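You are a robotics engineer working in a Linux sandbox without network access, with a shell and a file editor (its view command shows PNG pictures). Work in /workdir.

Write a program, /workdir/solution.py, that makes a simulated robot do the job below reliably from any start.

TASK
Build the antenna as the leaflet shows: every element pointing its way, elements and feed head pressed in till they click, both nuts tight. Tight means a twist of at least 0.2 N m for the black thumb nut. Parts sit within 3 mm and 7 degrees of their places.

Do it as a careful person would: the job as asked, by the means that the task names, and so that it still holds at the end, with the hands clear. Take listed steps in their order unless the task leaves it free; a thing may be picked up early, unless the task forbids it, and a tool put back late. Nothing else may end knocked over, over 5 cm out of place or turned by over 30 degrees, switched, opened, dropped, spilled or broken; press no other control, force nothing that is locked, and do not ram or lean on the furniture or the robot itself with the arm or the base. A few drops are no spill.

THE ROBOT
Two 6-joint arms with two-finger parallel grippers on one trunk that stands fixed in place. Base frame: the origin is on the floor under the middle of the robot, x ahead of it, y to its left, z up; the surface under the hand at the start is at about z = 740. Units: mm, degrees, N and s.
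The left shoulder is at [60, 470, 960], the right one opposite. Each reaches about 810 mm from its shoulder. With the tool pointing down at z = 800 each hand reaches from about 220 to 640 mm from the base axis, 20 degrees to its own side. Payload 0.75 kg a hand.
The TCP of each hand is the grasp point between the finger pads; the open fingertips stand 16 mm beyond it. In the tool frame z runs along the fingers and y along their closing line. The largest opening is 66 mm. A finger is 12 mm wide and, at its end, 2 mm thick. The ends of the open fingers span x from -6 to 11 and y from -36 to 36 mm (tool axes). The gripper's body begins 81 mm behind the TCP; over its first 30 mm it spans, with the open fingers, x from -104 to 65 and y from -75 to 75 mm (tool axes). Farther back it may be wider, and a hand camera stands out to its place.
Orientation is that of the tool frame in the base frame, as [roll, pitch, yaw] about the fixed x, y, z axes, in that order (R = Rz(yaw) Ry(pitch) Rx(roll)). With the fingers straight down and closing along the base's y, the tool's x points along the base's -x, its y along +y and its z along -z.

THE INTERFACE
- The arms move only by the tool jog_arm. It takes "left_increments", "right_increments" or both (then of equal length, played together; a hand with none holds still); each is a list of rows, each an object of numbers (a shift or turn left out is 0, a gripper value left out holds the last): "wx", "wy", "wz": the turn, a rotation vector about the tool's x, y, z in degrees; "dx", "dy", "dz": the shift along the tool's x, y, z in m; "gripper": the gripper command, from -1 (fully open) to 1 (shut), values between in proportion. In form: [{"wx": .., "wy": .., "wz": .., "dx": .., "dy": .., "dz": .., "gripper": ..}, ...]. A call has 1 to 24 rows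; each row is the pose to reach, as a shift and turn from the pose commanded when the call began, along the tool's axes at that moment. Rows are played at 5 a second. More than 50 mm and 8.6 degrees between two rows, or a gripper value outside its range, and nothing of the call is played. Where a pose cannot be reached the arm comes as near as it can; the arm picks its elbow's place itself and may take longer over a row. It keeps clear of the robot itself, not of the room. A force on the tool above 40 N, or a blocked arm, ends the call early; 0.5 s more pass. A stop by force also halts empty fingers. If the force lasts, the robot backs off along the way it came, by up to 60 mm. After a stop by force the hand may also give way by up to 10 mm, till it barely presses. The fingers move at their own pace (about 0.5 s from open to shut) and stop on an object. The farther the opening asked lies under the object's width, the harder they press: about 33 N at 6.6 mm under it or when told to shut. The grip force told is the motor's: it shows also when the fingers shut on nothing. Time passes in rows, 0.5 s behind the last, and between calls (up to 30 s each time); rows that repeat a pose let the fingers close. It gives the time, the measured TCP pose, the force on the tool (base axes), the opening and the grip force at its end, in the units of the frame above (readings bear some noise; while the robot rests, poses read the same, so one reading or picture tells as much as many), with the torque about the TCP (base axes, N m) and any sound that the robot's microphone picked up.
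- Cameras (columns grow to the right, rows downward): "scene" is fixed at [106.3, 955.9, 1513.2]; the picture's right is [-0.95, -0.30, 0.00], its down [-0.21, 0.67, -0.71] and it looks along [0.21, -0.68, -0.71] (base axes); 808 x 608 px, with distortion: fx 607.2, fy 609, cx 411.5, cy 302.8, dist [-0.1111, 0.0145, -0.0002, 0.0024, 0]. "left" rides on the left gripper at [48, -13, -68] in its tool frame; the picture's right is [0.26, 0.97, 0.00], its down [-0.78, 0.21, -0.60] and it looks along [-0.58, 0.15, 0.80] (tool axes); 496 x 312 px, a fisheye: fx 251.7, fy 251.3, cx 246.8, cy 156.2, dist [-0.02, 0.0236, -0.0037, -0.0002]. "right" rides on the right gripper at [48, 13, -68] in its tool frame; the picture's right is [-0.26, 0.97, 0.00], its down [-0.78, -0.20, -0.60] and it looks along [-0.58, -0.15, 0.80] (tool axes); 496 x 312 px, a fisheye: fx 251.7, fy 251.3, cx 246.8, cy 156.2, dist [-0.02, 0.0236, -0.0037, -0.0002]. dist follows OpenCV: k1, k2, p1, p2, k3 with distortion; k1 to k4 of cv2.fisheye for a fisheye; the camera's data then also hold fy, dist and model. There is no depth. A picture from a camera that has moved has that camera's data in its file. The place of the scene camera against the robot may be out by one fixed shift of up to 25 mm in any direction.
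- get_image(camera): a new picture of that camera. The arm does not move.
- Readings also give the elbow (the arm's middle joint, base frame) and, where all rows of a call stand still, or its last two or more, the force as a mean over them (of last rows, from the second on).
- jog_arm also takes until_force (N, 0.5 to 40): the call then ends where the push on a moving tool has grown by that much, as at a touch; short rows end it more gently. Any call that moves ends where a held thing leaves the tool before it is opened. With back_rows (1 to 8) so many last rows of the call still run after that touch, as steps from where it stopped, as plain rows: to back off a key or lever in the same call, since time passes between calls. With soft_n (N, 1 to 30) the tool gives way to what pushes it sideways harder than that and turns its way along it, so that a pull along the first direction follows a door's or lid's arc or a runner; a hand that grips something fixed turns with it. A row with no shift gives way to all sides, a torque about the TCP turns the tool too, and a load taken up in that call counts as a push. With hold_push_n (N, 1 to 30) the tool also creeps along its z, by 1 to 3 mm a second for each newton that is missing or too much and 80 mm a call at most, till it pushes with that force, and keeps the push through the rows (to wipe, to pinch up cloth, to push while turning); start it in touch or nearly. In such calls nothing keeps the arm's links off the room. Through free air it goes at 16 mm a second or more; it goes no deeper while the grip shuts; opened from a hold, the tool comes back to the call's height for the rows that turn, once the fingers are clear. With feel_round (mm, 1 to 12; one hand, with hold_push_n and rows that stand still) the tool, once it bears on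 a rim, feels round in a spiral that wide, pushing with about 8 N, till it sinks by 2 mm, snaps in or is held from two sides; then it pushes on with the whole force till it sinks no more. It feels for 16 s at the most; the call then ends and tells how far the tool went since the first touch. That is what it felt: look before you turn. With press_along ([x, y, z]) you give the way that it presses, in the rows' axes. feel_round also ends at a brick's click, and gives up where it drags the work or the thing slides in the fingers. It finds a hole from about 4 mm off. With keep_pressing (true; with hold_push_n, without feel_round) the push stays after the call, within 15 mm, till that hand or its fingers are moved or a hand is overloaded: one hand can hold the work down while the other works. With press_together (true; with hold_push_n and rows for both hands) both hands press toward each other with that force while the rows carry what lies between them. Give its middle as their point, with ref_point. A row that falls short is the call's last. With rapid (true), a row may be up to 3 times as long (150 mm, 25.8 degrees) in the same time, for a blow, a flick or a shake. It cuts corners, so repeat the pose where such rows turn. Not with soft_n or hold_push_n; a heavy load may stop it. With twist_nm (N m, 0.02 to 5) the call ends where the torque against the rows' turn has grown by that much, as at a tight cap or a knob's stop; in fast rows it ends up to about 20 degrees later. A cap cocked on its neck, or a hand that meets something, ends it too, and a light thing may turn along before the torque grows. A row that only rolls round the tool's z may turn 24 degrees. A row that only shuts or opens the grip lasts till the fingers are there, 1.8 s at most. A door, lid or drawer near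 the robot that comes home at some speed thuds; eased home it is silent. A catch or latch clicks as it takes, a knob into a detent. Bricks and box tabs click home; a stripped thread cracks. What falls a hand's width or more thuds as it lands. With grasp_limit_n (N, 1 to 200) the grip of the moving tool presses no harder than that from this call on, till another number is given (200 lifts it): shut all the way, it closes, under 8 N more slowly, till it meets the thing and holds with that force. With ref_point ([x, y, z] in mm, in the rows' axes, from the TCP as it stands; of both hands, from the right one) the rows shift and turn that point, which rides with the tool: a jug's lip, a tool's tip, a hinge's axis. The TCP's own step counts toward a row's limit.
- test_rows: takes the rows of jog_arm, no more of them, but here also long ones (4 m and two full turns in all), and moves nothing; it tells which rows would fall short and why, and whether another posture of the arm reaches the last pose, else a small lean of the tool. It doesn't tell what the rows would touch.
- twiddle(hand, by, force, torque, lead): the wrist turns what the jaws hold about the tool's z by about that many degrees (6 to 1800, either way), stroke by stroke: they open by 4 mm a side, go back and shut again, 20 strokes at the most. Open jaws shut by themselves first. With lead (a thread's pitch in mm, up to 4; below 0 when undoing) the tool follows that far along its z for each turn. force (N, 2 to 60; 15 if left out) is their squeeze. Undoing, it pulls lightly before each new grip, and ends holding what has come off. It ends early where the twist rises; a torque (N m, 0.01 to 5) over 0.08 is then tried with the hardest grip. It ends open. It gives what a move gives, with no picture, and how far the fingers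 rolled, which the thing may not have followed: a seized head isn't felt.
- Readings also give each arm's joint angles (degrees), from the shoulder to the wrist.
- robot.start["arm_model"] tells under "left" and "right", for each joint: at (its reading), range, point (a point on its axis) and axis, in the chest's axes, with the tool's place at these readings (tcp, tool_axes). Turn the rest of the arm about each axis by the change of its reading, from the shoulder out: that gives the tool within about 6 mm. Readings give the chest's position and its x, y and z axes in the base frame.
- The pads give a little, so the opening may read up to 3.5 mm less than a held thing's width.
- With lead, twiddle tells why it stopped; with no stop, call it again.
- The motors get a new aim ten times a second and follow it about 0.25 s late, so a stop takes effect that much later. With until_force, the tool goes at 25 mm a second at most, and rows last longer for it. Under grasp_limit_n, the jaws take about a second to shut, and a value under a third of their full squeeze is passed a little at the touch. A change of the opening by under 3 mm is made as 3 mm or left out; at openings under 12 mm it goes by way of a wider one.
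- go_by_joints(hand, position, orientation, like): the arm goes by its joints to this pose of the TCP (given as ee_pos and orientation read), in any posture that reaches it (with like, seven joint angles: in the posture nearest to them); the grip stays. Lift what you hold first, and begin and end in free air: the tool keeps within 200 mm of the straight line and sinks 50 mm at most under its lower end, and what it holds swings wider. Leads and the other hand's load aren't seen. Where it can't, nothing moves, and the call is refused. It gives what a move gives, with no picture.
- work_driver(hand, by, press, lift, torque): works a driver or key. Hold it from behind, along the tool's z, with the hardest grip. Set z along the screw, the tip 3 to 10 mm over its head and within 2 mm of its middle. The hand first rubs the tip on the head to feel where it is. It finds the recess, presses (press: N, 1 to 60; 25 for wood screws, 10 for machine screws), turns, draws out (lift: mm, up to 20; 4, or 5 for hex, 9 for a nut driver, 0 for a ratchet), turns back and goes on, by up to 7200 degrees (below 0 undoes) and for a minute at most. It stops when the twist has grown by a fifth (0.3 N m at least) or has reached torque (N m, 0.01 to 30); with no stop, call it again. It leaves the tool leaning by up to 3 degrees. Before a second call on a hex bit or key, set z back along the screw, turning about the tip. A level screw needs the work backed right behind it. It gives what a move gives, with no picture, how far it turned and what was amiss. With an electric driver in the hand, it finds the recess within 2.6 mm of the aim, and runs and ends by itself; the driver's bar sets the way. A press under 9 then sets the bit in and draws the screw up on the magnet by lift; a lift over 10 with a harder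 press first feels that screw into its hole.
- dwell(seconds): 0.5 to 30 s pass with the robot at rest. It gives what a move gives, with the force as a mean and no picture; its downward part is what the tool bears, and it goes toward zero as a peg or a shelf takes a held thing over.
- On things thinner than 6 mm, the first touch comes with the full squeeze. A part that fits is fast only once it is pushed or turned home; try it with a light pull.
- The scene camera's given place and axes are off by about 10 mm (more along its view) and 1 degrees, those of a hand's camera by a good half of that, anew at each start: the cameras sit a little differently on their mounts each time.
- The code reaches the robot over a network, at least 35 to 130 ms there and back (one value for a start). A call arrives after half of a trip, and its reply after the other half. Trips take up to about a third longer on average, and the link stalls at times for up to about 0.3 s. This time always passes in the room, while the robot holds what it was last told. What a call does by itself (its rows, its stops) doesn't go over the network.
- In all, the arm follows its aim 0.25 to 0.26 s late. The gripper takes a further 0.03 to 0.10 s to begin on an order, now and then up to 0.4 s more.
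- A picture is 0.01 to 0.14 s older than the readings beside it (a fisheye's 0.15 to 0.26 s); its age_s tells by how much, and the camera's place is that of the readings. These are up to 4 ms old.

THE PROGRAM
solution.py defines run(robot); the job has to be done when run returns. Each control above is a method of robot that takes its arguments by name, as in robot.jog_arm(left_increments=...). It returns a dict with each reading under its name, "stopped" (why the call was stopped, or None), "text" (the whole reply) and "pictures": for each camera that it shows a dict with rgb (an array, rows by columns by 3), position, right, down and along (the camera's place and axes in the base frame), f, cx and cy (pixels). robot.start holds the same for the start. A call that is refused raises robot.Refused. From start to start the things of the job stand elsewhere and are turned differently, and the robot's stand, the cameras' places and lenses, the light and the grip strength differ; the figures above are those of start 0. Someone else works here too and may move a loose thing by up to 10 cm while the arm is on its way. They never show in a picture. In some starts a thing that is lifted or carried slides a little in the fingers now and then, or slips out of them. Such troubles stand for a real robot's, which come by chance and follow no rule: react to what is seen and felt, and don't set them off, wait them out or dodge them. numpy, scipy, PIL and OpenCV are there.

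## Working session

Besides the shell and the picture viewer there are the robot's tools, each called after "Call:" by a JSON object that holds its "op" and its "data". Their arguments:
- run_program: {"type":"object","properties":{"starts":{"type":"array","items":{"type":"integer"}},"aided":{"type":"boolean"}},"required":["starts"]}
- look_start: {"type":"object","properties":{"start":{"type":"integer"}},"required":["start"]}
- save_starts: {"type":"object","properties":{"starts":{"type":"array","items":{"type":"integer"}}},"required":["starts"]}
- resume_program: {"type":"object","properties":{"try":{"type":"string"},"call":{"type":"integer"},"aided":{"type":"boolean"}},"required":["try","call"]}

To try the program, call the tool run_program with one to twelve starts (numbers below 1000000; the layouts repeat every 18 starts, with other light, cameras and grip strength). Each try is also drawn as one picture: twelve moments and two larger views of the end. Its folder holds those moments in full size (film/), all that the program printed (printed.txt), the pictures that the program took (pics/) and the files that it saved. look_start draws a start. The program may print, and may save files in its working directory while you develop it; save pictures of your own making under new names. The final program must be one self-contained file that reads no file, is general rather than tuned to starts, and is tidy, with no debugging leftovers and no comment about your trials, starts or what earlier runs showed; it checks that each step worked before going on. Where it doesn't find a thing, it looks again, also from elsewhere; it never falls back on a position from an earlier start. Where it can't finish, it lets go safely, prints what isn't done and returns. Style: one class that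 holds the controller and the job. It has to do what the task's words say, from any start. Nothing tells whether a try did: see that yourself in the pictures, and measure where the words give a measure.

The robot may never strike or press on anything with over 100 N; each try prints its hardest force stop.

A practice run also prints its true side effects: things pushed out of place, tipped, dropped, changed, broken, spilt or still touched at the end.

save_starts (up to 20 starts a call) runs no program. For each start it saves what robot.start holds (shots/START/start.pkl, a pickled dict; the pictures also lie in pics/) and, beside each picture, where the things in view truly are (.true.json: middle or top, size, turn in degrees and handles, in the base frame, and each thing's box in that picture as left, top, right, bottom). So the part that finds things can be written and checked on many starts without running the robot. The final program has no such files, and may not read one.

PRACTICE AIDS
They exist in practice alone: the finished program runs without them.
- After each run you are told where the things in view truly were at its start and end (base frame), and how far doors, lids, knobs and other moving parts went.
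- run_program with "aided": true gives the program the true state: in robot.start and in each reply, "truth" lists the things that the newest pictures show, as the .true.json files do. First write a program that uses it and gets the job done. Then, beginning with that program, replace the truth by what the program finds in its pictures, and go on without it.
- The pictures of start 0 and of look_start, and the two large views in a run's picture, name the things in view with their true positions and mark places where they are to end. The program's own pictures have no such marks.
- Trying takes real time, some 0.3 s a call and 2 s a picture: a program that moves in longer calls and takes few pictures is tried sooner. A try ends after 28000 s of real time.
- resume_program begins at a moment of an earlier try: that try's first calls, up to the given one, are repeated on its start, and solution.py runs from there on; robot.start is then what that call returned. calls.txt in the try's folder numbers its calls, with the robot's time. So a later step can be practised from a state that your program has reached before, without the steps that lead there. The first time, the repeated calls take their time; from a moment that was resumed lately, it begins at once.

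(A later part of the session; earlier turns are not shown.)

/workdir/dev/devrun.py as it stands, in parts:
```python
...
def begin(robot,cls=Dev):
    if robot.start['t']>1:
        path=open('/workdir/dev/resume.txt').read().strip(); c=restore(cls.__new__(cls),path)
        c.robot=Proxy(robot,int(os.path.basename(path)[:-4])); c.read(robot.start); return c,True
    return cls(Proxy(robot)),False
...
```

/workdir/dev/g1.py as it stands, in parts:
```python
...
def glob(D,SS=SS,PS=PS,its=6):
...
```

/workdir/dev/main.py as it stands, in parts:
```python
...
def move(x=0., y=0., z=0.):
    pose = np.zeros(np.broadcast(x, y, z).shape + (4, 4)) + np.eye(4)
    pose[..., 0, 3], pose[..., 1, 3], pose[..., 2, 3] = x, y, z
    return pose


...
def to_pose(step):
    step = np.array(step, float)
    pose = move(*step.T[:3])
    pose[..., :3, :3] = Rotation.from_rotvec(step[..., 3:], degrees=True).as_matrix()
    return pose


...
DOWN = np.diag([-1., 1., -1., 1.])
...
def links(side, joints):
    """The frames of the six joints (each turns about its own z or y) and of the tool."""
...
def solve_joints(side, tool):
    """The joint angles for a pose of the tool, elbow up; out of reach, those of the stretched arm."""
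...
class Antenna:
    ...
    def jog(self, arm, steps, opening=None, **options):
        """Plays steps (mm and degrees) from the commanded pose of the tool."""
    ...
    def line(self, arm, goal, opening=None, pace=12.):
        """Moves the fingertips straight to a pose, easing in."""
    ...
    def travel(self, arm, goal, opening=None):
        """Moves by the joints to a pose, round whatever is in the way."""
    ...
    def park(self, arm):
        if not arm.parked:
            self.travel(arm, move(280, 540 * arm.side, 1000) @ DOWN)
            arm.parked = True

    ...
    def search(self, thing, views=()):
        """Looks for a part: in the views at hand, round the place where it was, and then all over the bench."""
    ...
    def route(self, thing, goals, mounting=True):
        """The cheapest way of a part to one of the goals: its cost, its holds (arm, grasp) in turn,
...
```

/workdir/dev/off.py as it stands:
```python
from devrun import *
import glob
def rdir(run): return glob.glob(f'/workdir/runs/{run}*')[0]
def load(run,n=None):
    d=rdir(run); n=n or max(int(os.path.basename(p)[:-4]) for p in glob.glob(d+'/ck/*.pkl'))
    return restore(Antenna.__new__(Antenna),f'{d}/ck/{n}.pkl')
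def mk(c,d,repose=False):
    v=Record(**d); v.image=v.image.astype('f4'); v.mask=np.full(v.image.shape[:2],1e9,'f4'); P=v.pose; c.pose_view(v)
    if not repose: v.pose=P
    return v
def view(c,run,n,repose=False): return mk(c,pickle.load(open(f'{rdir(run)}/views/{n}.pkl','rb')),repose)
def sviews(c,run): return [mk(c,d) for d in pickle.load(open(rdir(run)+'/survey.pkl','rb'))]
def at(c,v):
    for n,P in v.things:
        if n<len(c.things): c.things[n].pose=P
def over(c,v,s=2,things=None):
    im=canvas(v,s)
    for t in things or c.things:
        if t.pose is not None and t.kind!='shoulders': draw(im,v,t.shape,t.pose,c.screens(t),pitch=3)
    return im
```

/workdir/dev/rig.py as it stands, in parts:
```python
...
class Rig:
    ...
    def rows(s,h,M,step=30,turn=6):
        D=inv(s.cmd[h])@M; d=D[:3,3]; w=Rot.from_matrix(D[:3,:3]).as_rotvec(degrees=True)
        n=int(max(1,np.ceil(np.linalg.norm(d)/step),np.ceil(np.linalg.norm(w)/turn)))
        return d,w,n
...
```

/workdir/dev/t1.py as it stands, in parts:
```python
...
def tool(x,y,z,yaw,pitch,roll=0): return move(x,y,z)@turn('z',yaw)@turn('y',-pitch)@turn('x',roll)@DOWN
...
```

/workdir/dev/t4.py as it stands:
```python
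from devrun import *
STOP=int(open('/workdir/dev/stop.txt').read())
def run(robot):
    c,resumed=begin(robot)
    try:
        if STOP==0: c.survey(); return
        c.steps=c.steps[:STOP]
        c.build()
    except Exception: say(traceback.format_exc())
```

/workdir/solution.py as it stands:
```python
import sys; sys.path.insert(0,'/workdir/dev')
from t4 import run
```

```bash
cd /workdir; cat > dev/presses.py <<'E'
import sys,re,glob
for d in sorted(glob.glob('/workdir/runs/%s*'%sys.argv[1])):
    print(d[-7:]); route=''
    for l in open(d+'/notes.txt'):
        if ' route ' in l: route=l
        if 'jog_arm' in l and 'hold_p' in l: call=l
        if l.startswith('   press') and ('element' in route or 'feed' in route) and 'feel' in call:
            w=route.split(); m=re.findall(r'([lr]) w(\d+) p(\[.*?\]) z(\[.*?\])',route)[-1]
            went=re.search(r'went: (\[.*?\])',call)
            a,b=re.findall(r'\[.*?\]',l)
            ok='True' in l
            if len(sys.argv)>2 and ok: continue
            print(' ',w[0],w[2][:3],m[0],m[2].replace(' ',''),m[3].replace(' ',''),went and went.group(1).replace(' ',''),b.replace(' ',''),'OK' if ok else '--',l.split()[-1])
E
python3 dev/presses.py 033 | cut -c1-150
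```

```text
start18
  #215 red l [-1.3,0.0,-0.9] [-0.5,0.0,-0.87] [0.4,-0.1,-0.4] [0.5,0.3,1.1,-0.5,0.8,0.4] -- 16.7
  #290 ora l [0.4,1.1,-4.2] [0.01,0.03,-1.0] [0.4,0.7,-14.3] [-1.8,-0.9,-3.4,0.3,1.0,-0.0] OK 17.1
  #341 yel l [0.2,0.0,-3.5] [0.0,0.0,-1.0] [0.8,0.5,-4.8] [1.3,-0.1,-3.2,-0.8,-1.8,-0.0] OK 17.1
  #389 gre l [0.4,0.0,-3.0] [-0.0,-0.0,-1.0] [1.0,0.7,-15.6] [-1.6,0.1,-4.0,0.7,1.2,0.1] OK 17.1
  #443 blu l [-0.2,-0.0,-3.3] [-0.0,-0.0,-1.0] [2.1,0.7,-16.8] [3.2,0.3,-4.5,-0.9,-1.4,0.2] OK 17.1
  #501 pur l [-0.4,0.0,-0.7] [-0.5,-0.0,-0.86] [0.8,0.9,-16.8] [-3.5,0.7,-4.1,1.5,3.0,-0.0] -- 17.1
  #557 pur l [1.3,0.0,3.0] [-0.51,0.0,-0.86] [2.9,2.1,-0.1] [-6.2,1.7,3.9,0.4,1.0,0.1] -- 14.9
  #620 pur l [1.0,0.0,-1.0] [-0.5,0.0,-0.87] [1.2,0.7,-15.0] [-2.6,0.3,-2.8,1.2,2.8,-0.0] -- 17.1
  #646 pur l [-1.2,-0.6,-3.2] [-0.54,0.02,-0.84] [-0.3,-0.7,-0.7] [-0.6,0.6,-0.6,-0.7,2.4,1.2] -- 16.7
  #704 pur l [-0.8,-0.0,0.6] [-0.5,-0.0,-0.87] [8.0,0.6,-17.7] [-9.9,0.6,-4.9,1.5,3.4,-0.1] -- 17.1
start19
  #217 red l [-1.0,0.0,0.4] [-0.5,0.0,-0.86] [-0.3,0.2,-1.1] [-0.0,-0.1,-1.1,-0.6,-0.5,-0.1] OK 16.8
  #275 ora l [-0.3,-0.0,-3.2] [0.0,0.0,-1.0] [0.2,0.6,-13.1] [-0.7,-0.3,-1.4,0.3,1.0,-0.2] OK 16.8
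  #335 yel l [0.9,0.0,-3.2] [0.0,0.0,-1.0] [0.2,0.2,-0.2] [-0.3,0.4,2.3,-0.3,0.3,0.4] -- 16.8
  #392 gre l [0.2,0.0,-2.4] [0.0,0.0,-1.0] [0.0,0.6,-13.2] [-0.9,-0.0,-2.2,0.6,0.9,-0.3] OK 16.8
  #475 blu l [-0.9,-0.0,-3.3] [-0.0,-0.0,-1.0] [0.7,0.3,-11.0] [1.1,0.2,0.9,-0.2,0.2,-0.1] OK 16.8
  #532 pur l [0.0,0.0,-0.0] [-0.5,0.0,-0.87] [0.5,0.3,-14.0] [-1.2,0.2,-2.4,1.3,3.0,-0.4] OK 16.9
  #953 red l [-0.5,-0.0,-4.9] [-0.0,-0.0,-1.0] [0.0,0.9,-13.9] [-1.4,-0.2,-1.8,0.1,0.6,0.0] OK 16.8
  #1013 ora l [-0.6,0.0,-3.7] [0.0,0.0,-1.0] [-0.2,0.2,-2.0] [0.2,-0.2,-0.2,-1.0,-1.6,-0.1] OK 16.9
  #1052 yel l [0.6,0.0,-2.8] [0.0,0.0,-1.0] [-0.7,1.0,-13.8] [-0.7,-0.1,-1.2,-0.2,0.7,-0.1] OK 16.8
  #1103 gre l [1.0,0.0,-2.9] [0.26,0.0,-0.97] [0.6,0.0,-11.3] [1.0,-0.2,-1.6,-0.7,-1.6,-0.5] OK 16.9
  #1147 blu l [-0.3,-0.0,-3.9] [0.0,0.0,-1.0] [0.2,0.4,-2.1] [-0.4,0.0,-0.3,1.0,1.0,-0.6] OK 16.8
  #1215 pur l [-0.1,0.0,0.8] [0.0,0.0,-1.0] [1.1,-0.1,-0.6] [0.8,-0.7,1.9,-0.1,0.1,0.6] -- 16.8
  #1273 whi l [0.4,0.0,-3.4] [0.0,0.0,-1.0] [0.2,0.0,-8.8] [-0.2,-1.2,0.4,-0.9,0.0,89.8] OK 20.9
start20
  #175 red l [-0.2,0.0,0.7] [-0.5,0.0,-0.87] [0.4,0.0,-2.7] [0.8,-0.5,-1.9,-0.1,-0.4,0.3] OK 16.8
  #214 ora l [-0.0,-0.0,-2.4] [0.0,0.0,-1.0] [1.4,-0.1,-5.0] [-1.9,0.6,-3.5,0.6,0.9,-0.5] OK 16.8
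  #303 yel l [-0.4,-0.0,-3.4] [0.0,0.0,-1.0] [0.9,0.6,-15.5] [2.5,-0.1,-3.5,-1.0,-1.4,0.2] OK 16.8
  #359 gre l [0.4,0.0,-2.4] [-0.0,-0.0,-1.0] [0.4,0.1,-1.6] [-0.3,0.4,-0.3,0.3,0.1,-0.1] OK 16.8
  #430 blu l [-0.2,-0.0,-3.1] [-0.0,-0.0,-1.0] [1.0,0.3,-13.1] [1.7,-0.6,-2.3,-1.1,-1.3,-0.2] -- 16.8
  #464 blu l [-2.8,1.2,-5.4] [0.02,-0.01,-1.0] [-0.6,0.1,-10.2] [-0.9,-0.9,-0.7,-0.2,-0.3,-0.4] -- 16.8
  #532 blu l [-0.3,0.0,-2.8] [0.0,0.0,-1.0] [0.0,0.1,-12.0] [1.1,-0.8,-1.5,-1.0,-1.0,-0.3] OK 16.8
  #587 pur l [-0.3,0.0,-0.5] [-0.49,0.0,-0.87] [0.2,0.9,-16.2] [-1.4,0.1,-4.1,1.2,3.1,-0.5] OK 16.8
start21
  #199 red l [0.2,0.0,-0.1] [-0.5,0.0,-0.87] [-0.2,0.3,-1.1] [0.2,0.4,-1.1,-0.6,0.0,0.0] OK 16.8
  #259 ora l [0.1,0.0,-3.5] [-0.0,-0.0,-1.0] [4.8,1.3,-13.6] [-7.1,-0.5,-3.1,0.3,2.0,-0.3] -- 16.8
  #305 ora l [-0.1,-0.0,-1.9] [0.0,0.0,-1.0] [-0.6,0.9,-17.6] [-1.6,-0.3,-5.5,0.7,1.5,-0.5] OK 16.8
  #372 yel l [0.4,0.0,-3.7] [0.0,0.0,-1.0] [0.8,0.4,-4.8] [1.4,-0.5,-3.3,-1.0,-1.7,-0.1] OK 17.0
  #447 gre l [-0.8,0.7,-1.9] [-0.01,-0.0,-1.0] [2.3,0.1,-14.9] [-3.8,-0.3,-5.4,1.2,1.5,-0.4] -- 16.8
  #498 gre l [0.4,0.0,-2.8] [-0.0,0.0,-1.0] [1.2,0.3,-13.5] [-2.1,0.4,-2.1,-0.1,1.0,-0.0] -- 16.8
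  #524 gre l [-1.6,-0.6,-5.0] [-0.05,0.02,-1.0] [-0.1,0.6,-12.3] [-0.5,0.4,-1.1,0.5,0.5,-0.3] -- 16.8
  #579 gre l [-0.6,-0.0,-4.0] [-0.01,-0.0,-1.0] [0.3,0.7,-15.2] [-1.5,-0.0,-3.8,0.0,0.8,-0.3] OK 16.8
  #637 blu l [-1.1,0.0,0.0] [0.5,0.0,-0.87] [9.9,4.1,-16.2] [13.2,-0.2,-3.5,-2.0,-2.6,-0.9] -- 16.8
  #706 blu l [0.7,0.0,-2.8] [0.0,0.0,-1.0] [10.1,1.9,-16.9] [12.2,-0.3,-3.7,-1.0,-1.8,0.6] -- 16.8
  #758 blu l [0.1,0.0,-2.2] [-0.0,-0.0,-1.0] [1.0,0.3,-4.6] [1.4,-0.1,-3.3,0.0,-1.5,0.0] OK 16.8
  #819 pur l [3.0,0.3,-2.1] [-0.6,0.01,-0.8] [0.8,0.3,-4.1] [-1.2,-0.2,-0.9,0.7,2.9,-1.9] -- 16.8
  #857 pur l [2.5,0.3,-3.4] [-0.54,-0.0,-0.84] [1.4,-0.1,-12.1] [-2.1,0.8,-1.1,0.6,1.8,-0.4] -- 16.8
  #911 pur l [-0.1,-0.0,1.2] [-0.5,0.0,-0.87] [0.7,0.4,-1.7] [-1.3,0.3,-0.2,0.9,0.5,-2.3] -- 16.8
start22
  #172 red l [-0.4,0.0,-0.2] [-0.5,0.0,-0.87] [0.6,-0.4,-1.8] [0.4,0.1,-1.0,0.1,-0.4,-0.6] OK 16.8
  #224 ora l [0.0,0.0,-3.1] [0.0,0.0,-1.0] [-0.1,-0.4,-0.1] [-0.3,0.3,1.1,-1.1,0.7,0.5] -- 16.8
  #289 yel l [-0.8,-0.0,-3.3] [-0.01,-0.0,-1.0] [0.8,0.2,-2.8] [1.1,-0.3,-1.1,-0.2,-1.2,0.5] OK 16.8
  #366 gre l [-1.6,0.0,-2.9] [-0.26,0.0,-0.97] [0.5,0.8,-12.3] [-0.6,-0.4,-1.6,0.6,1.4,0.1] OK 16.9
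  #409 blu l [0.0,0.0,0.3] [-0.0,-0.0,-1.0] [-0.6,1.4,-14.0] [0.9,-0.2,-1.7,-1.0,-0.8,-0.1] OK 16.9
  #467 pur l [0.0,0.0,0.7] [-0.5,0.0,-0.87] [-0.1,1.9,-14.3] [-1.6,0.1,-1.8,1.2,2.7,-0.4] OK 16.8
  #884 red l [0.5,0.0,-2.1] [0.0,0.0,-1.0] [0.3,0.0,-10.1] [-0.8,-0.1,-1.2,0.3,1.0,0.2] OK 16.8
  #945 ora l [0.4,0.0,-4.1] [0.0,0.0,-1.0] [0.3,0.0,-0.1] [-0.5,0.2,2.2,-0.2,-0.2,0.2] -- 16.8
  #1024 yel l [0.5,0.0,-2.7] [0.0,0.0,-1.0] [0.2,0.4,-12.1] [-1.0,0.3,-1.1,0.6,0.8,-0.1] OK 16.8
  #1084 gre l [-0.6,-0.0,-3.4] [0.0,0.0,-1.0] [-1.6,1.4,-14.0] [0.8,0.1,-0.5,-0.6,-1.5,0.4] OK 16.9
  #1160 blu l [-0.8,0.0,-3.6] [0.0,0.0,-1.0] [0.2,0.2,-2.9] [-1.1,0.0,-1.2,1.5,1.6,-0.1] OK 16.9
  #1205 pur l [-0.1,0.0,-1.8] [0.26,0.0,-0.97] [0.2,0.1,-10.1] [0.7,-0.5,1.7,-0.2,-1.0,-0.3] -- 16.8
  #1261 whi l [-0.1,0.0,-0.8] [0.26,0.0,-0.97] [-0.2,0.1,-7.8] [0.2,-1.1,0.7,-0.3,-1.0,-90.2] OK 20.9
start23
  #246 red l [-0.7,0.0,-1.1] [-0.5,0.0,-0.87] [0.0,-0.1,-2.0] [0.8,-0.1,-1.5,0.1,0.7,0.3] OK 16.8
  #290 ora l [0.1,-0.0,-1.7] [0.5,0.0,-0.87] [-0.3,0.2,-0.4] [0.2,0.0,0.3,1.0,0.3,0.5] -- 16.8
  #349 yel l [1.1,0.0,-2.8] [-0.0,-0.0,-1.0] [1.5,0.3,-6.4] [2.3,0.0,-4.2,-1.6,-1.9,0.2] OK 16.8
  #408 gre l [-0.2,-0.0,-3.5] [0.01,0.0,-1.0] [0.5,1.0,-15.1] [-1.4,-0.0,-2.5,0.7,0.6,0.2] OK 16.8
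  #457 blu l [-0.5,-0.0,-3.4] [-0.0,-0.0,-1.0] [1.0,0.2,-11.5] [1.8,-0.6,0.1,-0.4,-0.6,0.2] -- 16.8
  #521 pur l [-0.0,0.0,0.3] [-0.5,0.0,-0.87] [1.7,0.8,-15.4] [-2.5,-0.0,-4.7,1.9,3.4,-0.1] OK 16.8
  #978 red l [-0.5,-0.0,-2.0] [-0.0,-0.0,-1.0] [1.1,0.1,-11.9] [-1.0,0.3,0.7,0.6,0.3,0.0] -- 16.8
  #1041 ora l [-0.8,0.0,-2.8] [0.0,0.0,-1.0] [1.0,0.4,-12.0] [1.2,0.0,-0.0,-0.7,-0.9,-0.1] -- 16.8
  #1101 yel l [0.7,0.0,-2.4] [-0.0,0.0,-1.0] [2.1,0.5,-16.5] [-3.0,0.3,-4.7,0.8,1.6,0.1] OK 16.8
  #1150 gre l [-0.5,-0.0,-3.6] [0.0,0.0,-1.0] [2.7,0.1,-5.9] [3.9,0.2,-3.6,-1.3,-1.9,0.4] -- 16.8
  #1211 gre l [-0.9,0.0,-2.9] [0.0,0.0,-1.0] [-0.4,0.3,-13.3] [0.8,-0.2,-0.2,-1.1,-0.3,-0.1] OK 16.8
  #1266 blu l [-0.4,0.0,0.4] [-0.0,0.0,-1.0] [0.5,2.1,-18.4] [-3.9,0.4,-4.7,1.1,2.0,0.2] -- 16.8
  #1291 blu l [-3.0,-1.1,-4.3] [-0.01,-0.0,-1.0] [8.5,1.7,-14.9] [-10.2,0.3,-2.4,0.3,2.2,-0.1] -- 16.8
  #1384 blu l [-1.3,-0.0,-2.7] [-0.0,-0.0,-1.0] [3.4,1.6,-14.3] [-5.2,0.4,-0.2,0.5,-0.5,0.4] -- 16.8
  #1447 blu l [0.8,-0.0,-4.1] [0.26,0.0,-0.97] [-1.7,0.9,-13.9] [-0.5,0.2,-1.2,0.7,-0.1,0.2] OK 16.8
  #1492 pur l [-0.1,-0.0,-0.0] [0.26,0.0,-0.97] [0.1,1.2,-12.9] [1.3,-0.3,0.1,-0.9,-0.9,-0.1] OK 16.8
  #1556 whi l [0.5,1.2,1.5] [0.01,-0.71,-0.7] [-2.4,1.0,-13.9] [0.2,-2.3,0.1,-4.3,-2.2,89.5] OK 21.0
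```

```bash
cd /workdir; cat > dev/t5.py <<'E'
from devrun import *
def run(robot):
    c,_=begin(robot); out=[]
    c.park(c.arms[1]); a=c.arms[0]
    for spot in ((430,480),(520,-40)):
        c.travel(a,move(*spot,900)@DOWN,0.)
        c.line(a,move(*spot,775)@DOWN)
        cmd=np.eye(4); base=a.tool.copy(); rows=[]
        def go(step):
            nonlocal cmd
            r=c.jog(a,[step,step,step]); cmd=cmd@to_pose(np.array(step,float))
            rows.append((cmd.copy(),a.tool.copy(),r['left_contact_force'],r['left_moment'],r['stopped'])); return r
        f0=None
        for i in range(30):
            r=go([0,0,3,0,0,0])
            if r['stopped'] or norm(r['left_contact_force'])>24: break
        if not r['stopped']:
            for s in ([3,0,0,0,0,0],[-6,0,0,0,0,0],[3,3,0,0,0,0],[0,-6,0,0,0,0],[0,3,0,0,2,0],[0,0,0,0,-4,0],[0,0,0,2,2,0],[0,0,0,-4,0,0],[0,0,0,2,0,3],[0,0,0,0,0,-3]): go(s)
        for i in range(6): go([0,0,-3,0,0,0])
        out.append((base,rows)); c.line(a,move(*spot,900)@DOWN)
        pickle.dump(out,open('k.pkl','wb'))
E
printf "import sys; sys.path.insert(0,'/workdir/dev')\nfrom t5 import run\n" > solution.py; python3 - <<'E'
import json,glob
for f in glob.glob('/workdir/shots/0/pics/*scene.true.json'):
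    d=json.load(open(f)); print([(t.get('name'),t.get('middle') or t.get('top')) for t in (d if isinstance(d,list) else d.get('things',[]))][:40])
E
```

```text
[('upper boom', None), ('red antenna element', None), ('red antenna element', None), ('orange antenna element', None), ('orange antenna element', None), ('yellow antenna element', None), ('yellow antenna element', None), ('green antenna element', None), ('green antenna element', None), ('blue antenna element', None), ('blue antenna element', None), ('purple antenna element', None), ('purple antenna element', None), ('brass spacer', None), ('white spacer', None), ('black thumb nut', None)]
```

```bash
cd /workdir/dev; export OMP_NUM_THREADS=1 OPENBLAS_NUM_THREADS=1; python3 ortho.py 033_start18 2>&1 | tail -3
```

```text
(no output)
```

View /workdir/v/a.png

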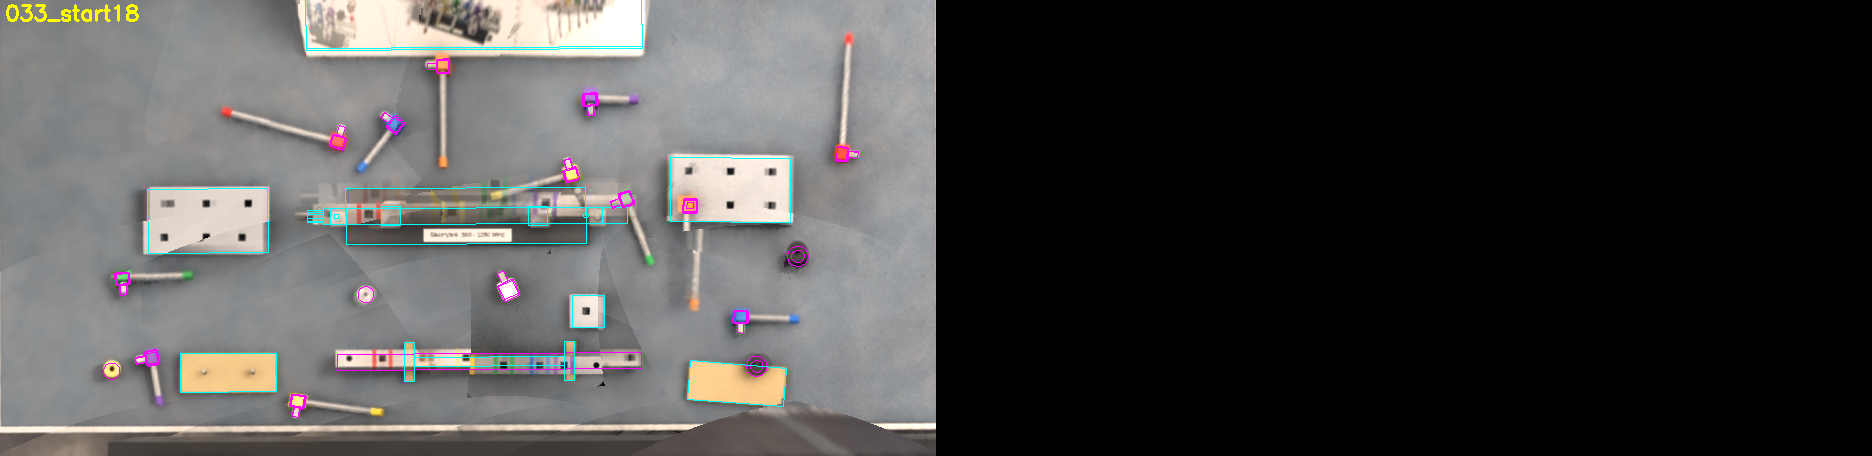

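```bash
cd /workdir; sed -i 's/((430,480),(520,-40))/((350,435),(400,-30))/' dev/t5.py; sed -i 's/((350,435),(400,-30))/((350,435),(340,230))/' dev/t5.py; grep -n "for spot" dev/t5.py
```

```text
5:    for spot in ((350,435),(340,230)):
```

Call:
{"op": "run_program", "data": {"starts": [0,36]}}

```text
start 0: the program ran to its end; ended at 101 s after 66 calls; force stops 1, the hardest at 45 N; side effects: none; picture: runs/034_start0/film.png
truly, at the start (base frame, mm): upper boom middle [268.0, 174.0, 758.0], turned -90.0 degrees; red antenna element middle [568.0, 428.0, 747.0], turned 74.0 degrees; red antenna element middle [595.0, -278.0, 747.0], turned -4.0 degrees; orange antenna element middle [579.0, 236.0, 747.0], turned 180.0 degrees; orange antenna element middle [404.0, -77.0, 761.0], turned 89.0 degrees; yellow antenna element middle [206.0, 367.0, 747.0], turned -98.0 degrees; yellow antenna element middle [494.0, 118.0, 752.0], turned -75.0 degrees; green antenna element middle [369.0, 593.0, 747.0], turned -87.0 degrees; green antenna element middle [431.0, -7.0, 747.0], turned -158.0 degrees; blue antenna element middle [543.0, 315.0, 747.0], turned 141.0 degrees; blue antenna element middle [315.0, -173.0, 747.0], turned -91.0 degrees; purple antenna element middle [248.0, 598.0, 748.0], turned -170.0 degrees; purple antenna element middle [589.0, 21.0, 748.0], turned -87.0 degrees; brass spacer middle [258.0, 646.0, 750.0], turned -179.0 degrees; white spacer middle [352.0, 327.0, 750.0], turned 5.0 degrees; black thumb nut middle [260.0, -161.0, 756.0], turned 130.0 degrees
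truly, at the end (base frame, mm): upper boom middle [268.0, 174.0, 758.0], turned -90.0 degrees; red antenna element middle [568.0, 428.0, 747.0], turned 74.0 degrees; red antenna element middle [595.0, -278.0, 747.0], turned -4.0 degrees; orange antenna element middle [579.0, 236.0, 747.0], turned 180.0 degrees; orange antenna element middle [404.0, -77.0, 761.0], turned 89.0 degrees; yellow antenna element middle [206.0, 367.0, 747.0], turned -98.0 degrees; yellow antenna element middle [494.0, 118.0, 752.0], turned -75.0 degrees; green antenna element middle [369.0, 593.0, 747.0], turned -87.0 degrees; green antenna element middle [431.0, -7.0, 747.0], turned -158.0 degrees; blue antenna element middle [543.0, 315.0, 747.0], turned 141.0 degrees; blue antenna element middle [315.0, -173.0, 747.0], turned -91.0 degrees; purple antenna element middle [248.0, 598.0, 748.0], turned -170.0 degrees; purple antenna element middle [589.0, 21.0, 748.0], turned -87.0 degrees; brass spacer middle [258.0, 646.0, 750.0], turned -179.0 degrees; white spacer middle [352.0, 327.0, 750.0], turned 5.0 degrees; black thumb nut middle [260.0, -161.0, 756.0], turned 130.0 degrees

start 36: the program ran to its end; ended at 98 s after 66 calls; force stops 1, the hardest at 45 N; side effects: none; picture: runs/034_start36/film.png
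truly, at the start (base frame, mm): upper boom middle [268.0, 174.0, 758.0], turned -90.0 degrees; red antenna element middle [568.0, 428.0, 747.0], turned 74.0 degrees; red antenna element middle [595.0, -278.0, 747.0], turned -4.0 degrees; orange antenna element middle [579.0, 236.0, 747.0], turned 180.0 degrees; orange antenna element middle [404.0, -77.0, 761.0], turned 89.0 degrees; yellow antenna element middle [206.0, 367.0, 747.0], turned -98.0 degrees; yellow antenna element middle [494.0, 118.0, 752.0], turned -75.0 degrees; green antenna element middle [369.0, 593.0, 747.0], turned -87.0 degrees; green antenna element middle [431.0, -7.0, 747.0], turned -158.0 degrees; blue antenna element middle [543.0, 315.0, 747.0], turned 141.0 degrees; blue antenna element middle [315.0, -173.0, 747.0], turned -91.0 degrees; purple antenna element middle [248.0, 598.0, 748.0], turned -170.0 degrees; purple antenna element middle [589.0, 21.0, 748.0], turned -87.0 degrees; brass spacer middle [258.0, 646.0, 750.0], turned -179.0 degrees; white spacer middle [352.0, 327.0, 750.0], turned 5.0 degrees; black thumb nut middle [260.0, -161.0, 756.0], turned 130.0 degrees
truly, at the end (base frame, mm): upper boom middle [268.0, 174.0, 758.0], turned -90.0 degrees; red antenna element middle [568.0, 428.0, 747.0], turned 74.0 degrees; red antenna element middle [595.0, -278.0, 747.0], turned -4.0 degrees; orange antenna element middle [579.0, 236.0, 747.0], turned 180.0 degrees; orange antenna element middle [404.0, -77.0, 761.0], turned 89.0 degrees; yellow antenna element middle [206.0, 367.0, 747.0], turned -98.0 degrees; yellow antenna element middle [494.0, 118.0, 752.0], turned -75.0 degrees; green antenna element middle [369.0, 593.0, 747.0], turned -87.0 degrees; green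 antenna element middle [431.0, -7.0, 747.0], turned -158.0 degrees; blue antenna element middle [543.0, 315.0, 747.0], turned 141.0 degrees; blue antenna element middle [315.0, -173.0, 747.0], turned -91.0 degrees; purple antenna element middle [248.0, 598.0, 748.0], turned -170.0 degrees; purple antenna element middle [589.0, 21.0, 748.0], turned -87.0 degrees; brass spacer middle [258.0, 646.0, 750.0], turned -179.0 degrees; white spacer middle [352.0, 327.0, 750.0], turned 5.0 degrees; black thumb nut middle [260.0, -161.0, 756.0], turned 130.0 degrees
```

```bash
cd /workdir/dev; cat > kid.py <<'E'
from devrun import *
np.set_printoptions(precision=2,suppress=True,linewidth=170)
def jac(q):
    F=links(1,q); p=F[-1][:3,3]; ax=[F[i][:3,k] for i,k in enumerate((2,1,1,2,1,2))]
    return np.array([np.r_[np.cross(a,p-F[i][:3,3])/1000,a] for i,a in enumerate(ax)]).T
for run in ('034_start0','034_start36'):
  for base,rows in pickle.load(open(f'/workdir/runs/{run}/k.pkl','rb')):
    D=[];T=[]
    for cmd,tool,f,m,stop in rows:
        if stop: break
        q=solve_joints(1,tool); D.append(solve_joints(1,base@cmd)-q); T.append(jac(q).T@np.r_[f,m])
        if run=='034_start0': print((base@cmd)[:3,3],tool[:3,3],f,m,D[-1])
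    D=np.array(D);T=np.array(T)
    print('k',np.array([np.polyfit(D[:,j],T[:,j],1)[0] for j in range(6)]),'corr',np.array([np.corrcoef(D[:,j],T[:,j])[0,1] for j in range(6)]),len(D))
E
python3 kid.py | cut -c1-170
```

```text
[352.28 435.7  785.3 ] [352.2 435.9 784.6] [1.0, -0.2, 3.6] [0.04, 0.18, -0.04] [-0.04 -0.16  0.04  0.02  0.02 -0.06]
[352.27 435.7  782.3 ] [351.4 436.  782.2] [1.7, -0.6, 3.3] [0.04, 0.19, 0.0] [-0.05  0.05 -0.12  0.02 -0.02 -0.06]
[352.25 435.7  779.3 ] [351.2 436.  778.6] [-0.2, -0.3, 3.7] [0.04, 0.19, -0.03] [ 0.03 -0.05 -0.16 -0.17  0.1   0.17]
[352.24 435.7  776.3 ] [351.  436.1 775.2] [0.1, -1.4, 3.5] [0.05, 0.16, -0.03] [ 0.   -0.15 -0.13 -0.15  0.07  0.13]
[352.22 435.7  773.3 ] [351.  436.1 773.4] [-0.4, -1.5, 2.7] [0.01, 0.18, -0.03] [ 0.    0.08 -0.11 -0.15 -0.17  0.13]
[352.21 435.7  770.3 ] [351.  436.  769.6] [0.9, 0.8, 2.5] [0.05, 0.2, -0.02] [ 0.02 -0.08 -0.11 -0.15 -0.02  0.15]
[352.19 435.7  767.3 ] [351.  435.9 767.4] [0.3, 0.7, 3.9] [0.06, 0.18, -0.05] [ 0.04  0.07 -0.1  -0.15 -0.18  0.17]
[352.17 435.7  764.3 ] [351.1 436.1 764.5] [0.8, 0.1, 3.0] [0.03, 0.14, 0.0] [-0.06  0.12 -0.17  0.02 -0.05 -0.08]
[352.16 435.7  761.3 ] [351.  435.8 761. ] [1.3, 0.1, 3.4] [0.06, 0.21, -0.05] [-0.    0.03 -0.18  0.02  0.05 -0.02]
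[352.14 435.7  758.3 ] [350.6 435.9 757.7] [1.0, 0.0, 2.5] [0.07, 0.14, -0.04] [ 0.05 -0.03 -0.18 -0.16  0.    0.19]
[352.13 435.7  755.3 ] [350.6 435.8 755.7] [0.0, 3.3, 14.1] [0.04, 0.2, 0.03] [ 0.07  0.16 -0.17 -0.17 -0.19  0.21]
[352.11 435.7  752.3 ] [350.7 436.  755.6] [-5.2, 3.0, 22.5] [0.06, 0.27, 0.01] [ 0.03  0.75 -0.24 -0.19 -0.62  0.2 ]
[352.1 435.7 749.3] [350.9 436.1 755.4] [-8.8, 3.1, 37.2] [0.08, 0.34, 0.04] [-0.05  1.32 -0.3  -0.   -1.02 -0.05]
k [ 3.05 -5.54 -0.91 -0.22 -2.05  0.03] corr [ 0.3  -0.95 -0.19 -0.17 -0.96  0.11] 13
[342.99 228.82 788.3 ] [342.9 229.  787.5] [-0.1, -0.7, 2.8] [0.14, 0.11, -0.04] [-0.05 -0.12  0.    0.1   0.05 -0.12]
[342.99 228.83 785.3 ] [343.2 228.8 785. ] [1.4, -1.1, 2.2] [0.1, 0.13, -0.04] [-0.02 -0.07  0.04 -0.    0.03 -0.02]
[342.98 228.85 782.3 ] [343.  229.1 781.6] [0.3, -0.4, 2.5] [0.16, 0.14, -0.01] [-0.03 -0.08 -0.05 -0.    0.13 -0.03]
[342.98 228.86 779.3 ] [342.9 229.  779.3] [0.1, 0.9, 2.4] [0.16, 0.12, -0.05] [-0.04 -0.01  0.03  0.1  -0.09 -0.12]
[342.97 228.88 776.3 ] [343.1 228.9 775.6] [1.1, -0.2, 2.2] [0.16, 0.12, -0.05] [-0.05 -0.15  0.08  0.1  -0.   -0.13]
[342.97 228.89 773.3 ] [342.7 229.1 772.5] [0.8, -1.2, 2.6] [0.14, 0.13, -0.04] [-0.03 -0.11 -0.02  0.1   0.06 -0.11]
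[342.96 228.91 770.3 ] [342.5 229.2 769.2] [-1.0, 0.0, 1.9] [0.13, 0.13, -0.04] [-0.02 -0.19  0.04  0.09 -0.07 -0.09]
[342.96 228.93 767.3 ] [342.5 229.1 766.3] [-0.3, 0.5, 3.0] [0.11, 0.14, -0.04] [-0.01 -0.13 -0.05  0.1   0.1  -0.09]
[342.95 228.94 764.3 ] [342.3 229.4 763.9] [1.8, 0.3, 3.3] [0.12, 0.14, 0.02] [-0.02 -0.06 -0.01  0.09 -0.15 -0.09]
[342.95 228.96 761.3 ] [342.5 229.1 760.4] [0.1, 0.0, 2.7] [0.12, 0.1, -0.06] [-0.01 -0.12 -0.04  0.11  0.08 -0.09]
[342.94 228.97 758.3 ] [342.2 229.3 757.4] [0.3, -0.2, 2.7] [0.11, 0.15, -0.03] [ 0.04 -0.11 -0.07 -0.02  0.03  0.06]
[342.94 228.99 755.3 ] [342.2 229.4 754.8] [0.2, 2.3, 7.9] [0.13, 0.1, -0.02] [-0.01 -0.01 -0.13  0.11  0.07 -0.1 ]
[342.93 229.   752.3 ] [342.3 229.4 754.8] [-2.2, 3.5, 13.8] [0.16, 0.17, 0.04] [-0.02  0.44 -0.12  0.11 -0.39 -0.11]
[342.93 229.02 749.3 ] [342.4 229.4 754.7] [-6.0, 7.8, 23.9] [0.26, 0.21, 0.0] [-0.03  0.89 -0.12  0.12 -0.84 -0.02]
[339.93 229.01 749.31] [342.4 229.4 754.6] [-2.9, 6.1, 25.9] [0.26, 0.17, -0.05] [-0.3   0.7   0.24  0.02 -0.8  -0.22]
[345.93 229.03 749.3 ] [342.5 229.4 754.7] [-13.3, 10.3, 24.1] [0.04, -0.1, 0.01] [ 0.26  1.19 -0.77  0.13 -0.36  0.25]
[342.92 232.02 749.32] [342.5 229.5 754.6] [-5.3, 3.6, 26.6] [0.27, 0.23, 0.03] [ 0.3   0.71  0.23  0.14 -0.87  0.28]
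[342.94 226.02 749.28] [342.4 229.4 754.7] [-9.9, 10.8, 22.3] [0.01, -0.07, 0.0] [-0.38  1.17 -0.71  0.13 -0.39 -0.38]
[342.93 229.02 749.3 ] [342.8 229.6 754.6] [-7.9, 9.0, 19.2] [0.01, -0.17, -0.02] [-0.23  1.09 -0.6   0.54  0.03 -0.46]
[342.93 229.02 749.3 ] [342.2 228.6 754.8] [-5.9, 3.1, 27.6] [0.28, 0.57, 0.11] [-0.06  0.81  0.11  0.66 -1.15 -0.32]
[342.93 229.02 749.3 ] [342.4 229.1 754.6] [-6.4, 5.2, 25.0] [0.26, 0.16, -0.06] [ 0.12  0.89 -0.14 -0.29 -0.74  0.1 ]
[342.93 229.02 749.3 ] [342.2 228.1 755. ] [-6.5, 4.1, 16.9] [-0.14, -0.08, 0.04] [ 0.08  1.22 -0.72  0.3   0.34 -0.12]
[342.93 229.02 749.3 ] [342.5 228.2 754.9] [-3.9, 4.5, 25.4] [0.28, 0.21, 0.03] [ 0.    0.91 -0.11  0.43 -0.65 -0.01]
[342.93 229.02 749.3 ] [342.5 228.1 754.9] [-4.2, 4.1, 20.6] [0.14, 0.15, -0.05] [ 0.01  0.91 -0.1   0.44 -0.65 -0.81]
[342.93 229.   752.3 ] [342.4 228.1 754.9] [-2.7, 3.8, 15.9] [0.0, -0.07, 0.04] [ 0.02  0.45 -0.1   0.44 -0.19 -0.6 ]
[342.94 228.99 755.3 ] [342.3 228.1 755. ] [-1.4, 3.0, 10.7] [-0.07, -0.12, 0.0] [ 0.03  0.01 -0.11  0.43  0.26 -0.58]
[342.95 228.97 758.3 ] [342.2 228.4 755.1] [0.1, 1.2, 2.6] [-0.13, -0.19, 0.03] [ 0.05 -0.49 -0.    0.28  0.45 -0.44]
[342.96 228.96 761.3 ] [340.7 229.4 754.7] [1.3, -0.6, 0.6] [-0.09, -0.13, 0.0] [ 0.07 -1.01 -0.02  0.33  0.48 -0.47]
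[342.97 228.94 764.3 ] [339.6 230.7 754.8] [0.6, -0.3, -1.8] [-0.14, -0.15, -0.02] [ 0.01 -1.46 -0.01  0.38  0.43 -0.57]
[342.97 228.93 767.3 ] [337.6 232.1 755. ] [0.9, -1.7, -2.9] [-0.12, -0.12, -0.02] [ 0.07 -1.9  -0.02  0.29  0.17 -0.44]
k [-1.67 -3.14 -3.51 -0.13 -1.6   0.01] corr [-0.56 -0.81 -0.84 -0.17 -0.67  0.06] 30
k [-1.61 -4.48 -3.72 -0.62 -2.2  -0.04] corr [-0.76 -0.92 -0.93 -0.47 -0.68 -0.3 ] 18
k [-0.68 -3.2  -4.53 -0.41 -1.76 -0.08] corr [-0.33 -0.77 -0.89 -0.59 -0.7  -0.55] 30
```

```bash
cd /workdir; sed -n '/^== ck.*step 7/,$p' runs/033_start20/notes.txt | cut -c1-200 | grep -v "trace\|^!! the left arm was" | head -32; echo; sed -n '/^== ck.*step 7/,/^== ck.*step 8/p' runs/033_start21/notes.txt | cut -c1-200 | grep -v "trace\|^!! the .* arm was" | head -70
```

```text
== ck 683 step 7 white spacer t=1368 real=1481 cpu=105 view=104
 #683 route many upper boom16 31.8 l w20 p[0.0, -252.4, -15.8] z[0.0, 0.26, -0.97] y[1.0, 0.0, 0.0] r w20 p[5.2, -147.0, -10.0] z[0.87, -0.5, 0.0] y[0.0, 0.0, -1.0] l w20 p[0.0, -174.0, -16.0] z[0.0, 
  v105 confirm True [0.9, 0.4, 1.8, 0.2, -0.1, 0.1] head 9.0 flat 0.87/234 free 0.79 last 0.88/234
  v106 confirm True [0.2, 0.2, -0.7, -0.0, -0.0, -0.1] head 8.3 flat 0.84/466 free 0.84 last 0.90/233
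  #696 grip left 19.5 moved [1.7, 0.7, 0.3, -0.2, 0.2, -0.3]
 #697 route many upper boom16 18.9 l w20 p[0.0, -253.2, -16.3] z[0.0, 0.26, -0.97] y[1.0, 0.0, 0.0] r w20 p[5.2, -147.0, -10.0] z[0.87, -0.5, 0.0] y[0.0, 0.0, -1.0] l w20 p[0.0, -174.0, -16.0] z[0.0, 
!! the left arm finds no free way
   #698 jog_arm stopped in row 7 (left hand): the force on the tool passed its limit at 40 N (the readings are from after the stop)
 #698 route many upper boom16 18.9 l w20 p[0.0, -253.2, -16.3] z[0.0, 0.26, -0.97] y[1.0, 0.0, 0.0] r w20 p[5.2, -147.0, -10.0] z[0.87, -0.5, 0.0] y[-0.0, 0.0, 1.0] l w20 p[0.0, -174.0, -16.0] z[0.0, 
!! the left arm finds no free way
   #699 jog_arm stopped in row 5 (left hand): the held thing left the tool
 #699 route many upper boom16 18.9 l w20 p[0.0, -253.2, -16.3] z[0.0, 0.26, -0.97] y[1.0, 0.0, 0.0] r w20 p[-5.2, -147.0, -10.0] z[-0.87, -0.5, -0.0] y[0.0, 0.0, -1.0] l w20 p[0.0, -174.0, -16.0] z[0.
!! the many upper boom slipped out of the left hand
  search many upper boom16 ...
  search many upper boom16 [578.2, 205.0, 768.1, -0.5, 0.0, -96.6]
 #712 route many upper boom16 33.0 l w20 p[-0.0, -94.8, -12.9] z[-0.0, -0.26, -0.97] y[-1.0, 0.0, 0.0] r w20 p[5.2, -201.0, -10.0] z[0.87, 0.5, 0.0] y[-0.0, 0.0, 1.0] l w20 p[0.0, -174.0, -16.0] z[0.0
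  v109 confirm True [3.0, 0.5, 3.4, 0.8, -0.0, -1.5] head 9.7 flat 0.80/172 free 0.82 last 0.85/172
  v110 confirm True [0.0, 0.4, 0.4, 0.3, 0.0, 0.0] head 8.3 flat 0.77/329 free 0.81 last 0.79/156
  #724 grip left 19.5 moved [-0.3, 0.1, 1.3, 0.0, -0.1, -0.1]
 #725 route many upper boom16 18.4 l w20 p[-0.0, -94.9, -12.5] z[-0.0, -0.26, -0.97] y[-1.0, 0.0, 0.0] r w20 p[5.2, -201.0, -10.0] z[0.87, 0.5, 0.0] y[-0.0, 0.0, 1.0] l w20 p[0.0, -174.0, -16.0] z[0.0
!! the left arm finds no free way
   #726 jog_arm heard: pop | stopped in row 7 (left hand): the arm was blocked
 #726 route many upper boom16 19.2 l w20 p[-0.0, -94.9, -12.5] z[-0.0, -0.26, -0.97] y[-1.0, 0.0, 0.0] r w20 p[-5.2, -201.0, -10.0] z[-0.87, 0.5, -0.0] y[0.0, 0.0, -1.0] l w20 p[0.0, -174.0, -16.0] z[
!! the left arm finds no free way
!! the many upper boom slipped out of the left hand
  search many upper boom16 ...
  search many upper boom16 [574.1, 256.7, 756.7, -89.0, -89.6, -4.0]
 #733 route many upper boom16 28.4 l w20 p[-6.0, -174.0, -10.0] z[-1.0, 0.0, -0.0] y[-0.0, 0.0, 1.0] r w20 p[-0.0, -201.0, -4.8] z[-0.0, 0.5, 0.87] y[1.0, 0.0, 0.0] l w20 p[0.0, -174.0, -16.0] z[0.0, 
  v113 confirm True [0.5, -0.1, 0.9, 0.1, 0.0, -0.2] head 7.1 flat 0.80/176 free 0.81 last 0.80/176
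  v114 confirm True [0.2, 0.1, -0.2, -0.0, 0.0, 0.2] head 7.2 flat 0.77/340 free 0.78 last 0.84/162
  #743 grip left 19.5 moved [0.1, 0.3, 0.3, -0.0, 0.1, 0.0]
   lift [-9.  6. 33.]

== ck 1009 step 7 white spacer t=2038 real=2039 cpu=138 view=136
 #1009 route many upper boom16 20.7 r w20 p[-5.2, -97.0, -10.0] z[-0.87, -0.5, -0.0] y[-0.0, 0.0, 1.0] l w20 p[0.0, -174.0, -16.0] z[0.0, 0.0, -1.0] y[1.0, 0.0, 0.0] 
  v137 confirm True [0.4, 0.7, -0.2, 0.1, 0.0, -0.0] head 0.2 flat 0.83/181 free 0.88 last 0.83/181
  v138 confirm True [0.1, -0.0, 0.1, 0.0, -0.0, -0.0] head 0.3 flat 0.80/411 free 0.80 last 0.77/230
  #1024 grip right 19.6 moved [0.2, 0.2, -0.1, 0.0, 0.0, -0.0]
 #1025 route many upper boom16 7.3 r w20 p[-5.9, -97.1, -10.0] z[-0.87, -0.5, -0.0] y[-0.0, 0.0, 1.0] l w20 p[0.0, -174.0, -16.0] z[0.0, 0.0, -1.0] y[1.0, 0.0, 0.0] 
  v139 load other [-0.3, -0.6, 0.6, 0.3, -0.4, 0.4] sc 0.06/396 
  v141 examine [15.3, -2.4, -8.6, -12.1, -89.8, -12.6] firm False merits [-165, -141, -51, -91, -13, -31] best 0.57/319 29
 #1040 route many upper boom16 12.6 r w20 p[-0.8, -97.0, -5.3] z[0.01, -0.72, 0.7] y[1.0, 0.0, -0.0] l w20 p[0.0, -174.0, -13.0] z[0.0, 0.0, -1.0] y[1.0, 0.0, 0.0] 
   #1041 jog_arm heard: thud | stopped in row 11 (right hand): the held thing left the tool
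!! the many upper boom slipped out of the right hand
  search many upper boom16 ...
  search many upper boom16 [508.7, -67.9, 785.7, 3.7, -0.1, -113.5]
 #1047 route many upper boom16 0.5 l w20 p[0.0, -174.0, -16.0] z[0.0, 0.0, -1.0] y[-1.0, 0.0, 0.0] 
  v144 confirm True [-1.3, 0.4, 0.4, 0.2, -11.1, -0.2] head -0.1 flat 0.66/326 free 0.84 last 0.84/323
  v145 confirm True [0.2, -0.0, -0.1, 0.0, 0.6, -0.1] head -0.4 flat 0.66/698 free 0.81 last 0.81/371
  #1065 grip left 19.6 moved [-0.5, -0.3, -0.6, -0.0, -0.1, 0.0]
 #1066 route many upper boom16 0.0 l w20 p[-0.0, -174.5, -15.7] z[-0.0, -0.01, -1.0] y[-1.0, 0.0, 0.0] 
  v146 load own [3.2, -0.7, 8.3, 2.8, 0.8, -0.8] sc 0.21/434 
  relocate many upper boom16 [541.3, 67.5, 968.0, 0.6, -29.3, -88.0]
!! the left arm finds no free way
 #1078 route many upper boom16 0.0 l w20 p[-0.0, -174.5, -15.7] z[-0.0, -0.01, -1.0] y[-1.0, 0.0, 0.0] 
  v149 load own [4.0, -2.8, 1.4, 0.3, 0.3, -1.2] sc 0.28/448 
  relocate many upper boom16 [543.9, 65.6, 968.8, 1.1, -29.7, -88.1]
!! the left arm finds no free way
 #1089 route many upper boom16 0.0 l w20 p[-0.0, -174.5, -15.7] z[-0.0, -0.01, -1.0] y[-1.0, 0.0, 0.0] 
  v152 load own [4.4, -2.9, -0.7, -0.4, 0.2, -1.4] sc 0.27/452 
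  relocate many upper boom16 [542.2, 65.2, 969.2, 0.9, -29.5, -88.2]
!! the left arm finds no free way
 #1100 route many upper boom16 0.0 l w20 p[-0.0, -174.5, -15.7] z[-0.0, -0.01, -1.0] y[-1.0, 0.0, 0.0] 
  v155 load own [3.8, -3.1, -1.5, -0.7, 0.1, -1.2] sc 0.28/451 
  relocate many upper boom16 [543.3, 65.1, 962.2, 0.4, -29.0, -88.1]
!! the left arm finds no free way
 #1111 route many upper boom16 0.0 l w20 p[-0.0, -174.5, -15.7] z[-0.0, -0.01, -1.0] y[-1.0, 0.0, 0.0] 
  v158 load own [1.9, -3.1, -4.7, -1.8, 0.1, -0.6] sc 0.28/466 
  relocate many upper boom16 [534.0, 60.4, 966.8, 0.4, -29.8, -89.8]
!! the left arm finds no free way
 #1122 route many upper boom16 0.0 l w20 p[-0.0, -174.5, -15.7] z[-0.0, -0.01, -1.0] y[-1.0, 0.0, 0.0] 
  v161 load own [1.8, -4.0, 19.4, 7.0, 0.3, -0.4] sc 0.47/401 
  v163 examine [0.4, -4.1, 22.2, -0.1, -178.2, -21.7] firm False merits [-98, -110, -51, -65, -98, -110] best 0.49/398 29
!! the many upper boom has shifted in the left hand
 #1133 route many upper boom16 20.2 l w20 p[0.1, -174.5, -4.1] z[-0.01, -0.25, 0.97] y[1.0, -0.0, 0.0] r w20 p[-5.2, -201.0, -10.0] z[-0.87, 0.5, -0.0] y[0.0, 0.0, -1.0] l w20 p[0.0, -159.0, -16.0] z[
  v164 load other [0.0, -1.0, 10.1, 2.9, 0.1, 0.1] sc 0.69/199 ex
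  #1142 grip right 19.9 moved [-0.7, -1.8, 1.0, 0.2, -0.0, -0.4]
 #1146 route many upper boom16 9.1 r w20 p[-4.7, -201.6, -10.0] z[-0.87, 0.5, -0.0] y[0.0, 0.0, -1.0] l w20 p[0.0, -159.0, -16.0] z[0.0, 0.0, -1.0] y[1.0, 0.0, 0.0] 
  v165 load other [-0.9, 0.2, 1.2, 0.6, 0.9, 0.3] sc 0.21/362 
  v167 examine [-1.7, 1.1, -15.0, 0.2, -177.7, -2.1] firm False merits [51, 41, 94, 54, 51, 40] best 0.61/583 29
 #1163 route many upper boom16 8.7 r w20 p[3.8, -202.5, -9.6] z[0.87, 0.5, 0.05] y[-0.0, -0.0, 1.0] l w20 p[0.0, -159.0, -16.0] z[0.0, 0.0, -1.0] y[1.0, 0.0, 0.0] 
  v168 load other [-1.5, -1.1, -10.3, -3.1, 5.3, 0.6] sc 0.26/344 ex
!! the left hand missed the many upper boom
 #1180 route many upper boom16 8.7 r w20 p[3.8, -202.5, -9.6] z[0.87, 0.5, 0.05] y[-0.0, -0.0, 1.0] l w20 p[0.0, -159.0, -16.0] z[0.0, 0.0, -1.0] y[1.0, 0.0, 0.0] 
  v169 load other [3.7, -0.5, 2.3, 0.6, -1.0, -1.1] sc 0.17/285 ex
   settle True 9 [-0.4 -0.5  0.7] [-0.2, -0.2, 0.5]
!! the left hand missed the many upper boom
 #1199 route many upper boom16 8.7 r w20 p[3.8, -202.5, -9.6] z[0.87, 0.5, 0.05] y[-0.0, -0.0, 1.0] l w20 p[0.0, -159.0, -16.0] z[0.0, 0.0, -1.0] y[-1.0, 0.0, 0.0] 
  v170 load other [-1.7, -0.6, -0.8, -0.2, 0.3, 0.5] sc 0.05/357 ex
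!! the left hand missed the many upper boom
 #1215 route many upper boom16 9.7 r w20 p[3.8, -202.5, -9.6] z[0.87, 0.5, 0.05] y[-0.0, -0.0, 1.0] l w20 p[-0.0, -177.0, -15.2] z[-0.0, -0.5, -0.87] y[-1.0, 0.0, 0.0] 
  v171 load other [-3.2, -0.5, 4.3, 1.1, -2.0, 0.7] sc 0.06/294 ex
  #1225 grip left 20.1 moved [0.4, 0.3, 0.4, 0.2, 0.0, 0.2]
 #1228 route many upper boom16 1.5 l w20 p[-0.0, -176.4, -15.8] z[-0.0, -0.5, -0.87] y[-1.0, 0.0, 0.0] 
  v172 load own [-2.0, -0.9, 3.6, 1.0, 0.3, 0.8] sc 0.13/325 
  v174 examine [-5.0, -13.5, 1.0, 1.2, -1.7, 1.1] firm True merits [-25, -58, -4, 17, 133, 58] best 0.71/510 29
!! the many upper boom has shifted in the left hand
 #1239 route many upper boom16 1.6 l w20 p[1.5, -163.3, -13.5] z[-0.03, -0.52, -0.86] y[-1.0, 0.0, 0.0] 
  v175 load own [2.9, 0.9, 3.2, 0.4, 1.0, -0.4] sc 0.77/350 ex
   site [0.7, -0.2, 0.0, -0.0, 0.0, -0.2] sc 0.74/47
  v176 load own [-0.0, -0.0, 0.0, 0.0, 0.3, 0.1] sc 0.80/350 ex
   site [1.1, -0.2, -0.0, -0.0, -0.0, -0.2] sc 0.65/51
   settle True 11 [-0.4  0.2  0.3] [0.2, 0.1, -0.0]
```

```bash
cd /workdir/dev; export OMP_NUM_THREADS=1 OPENBLAS_NUM_THREADS=1; python3 ortho.py 033_start20 033_start21 2>&1 | tail -3
```

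```text
(no output)
```

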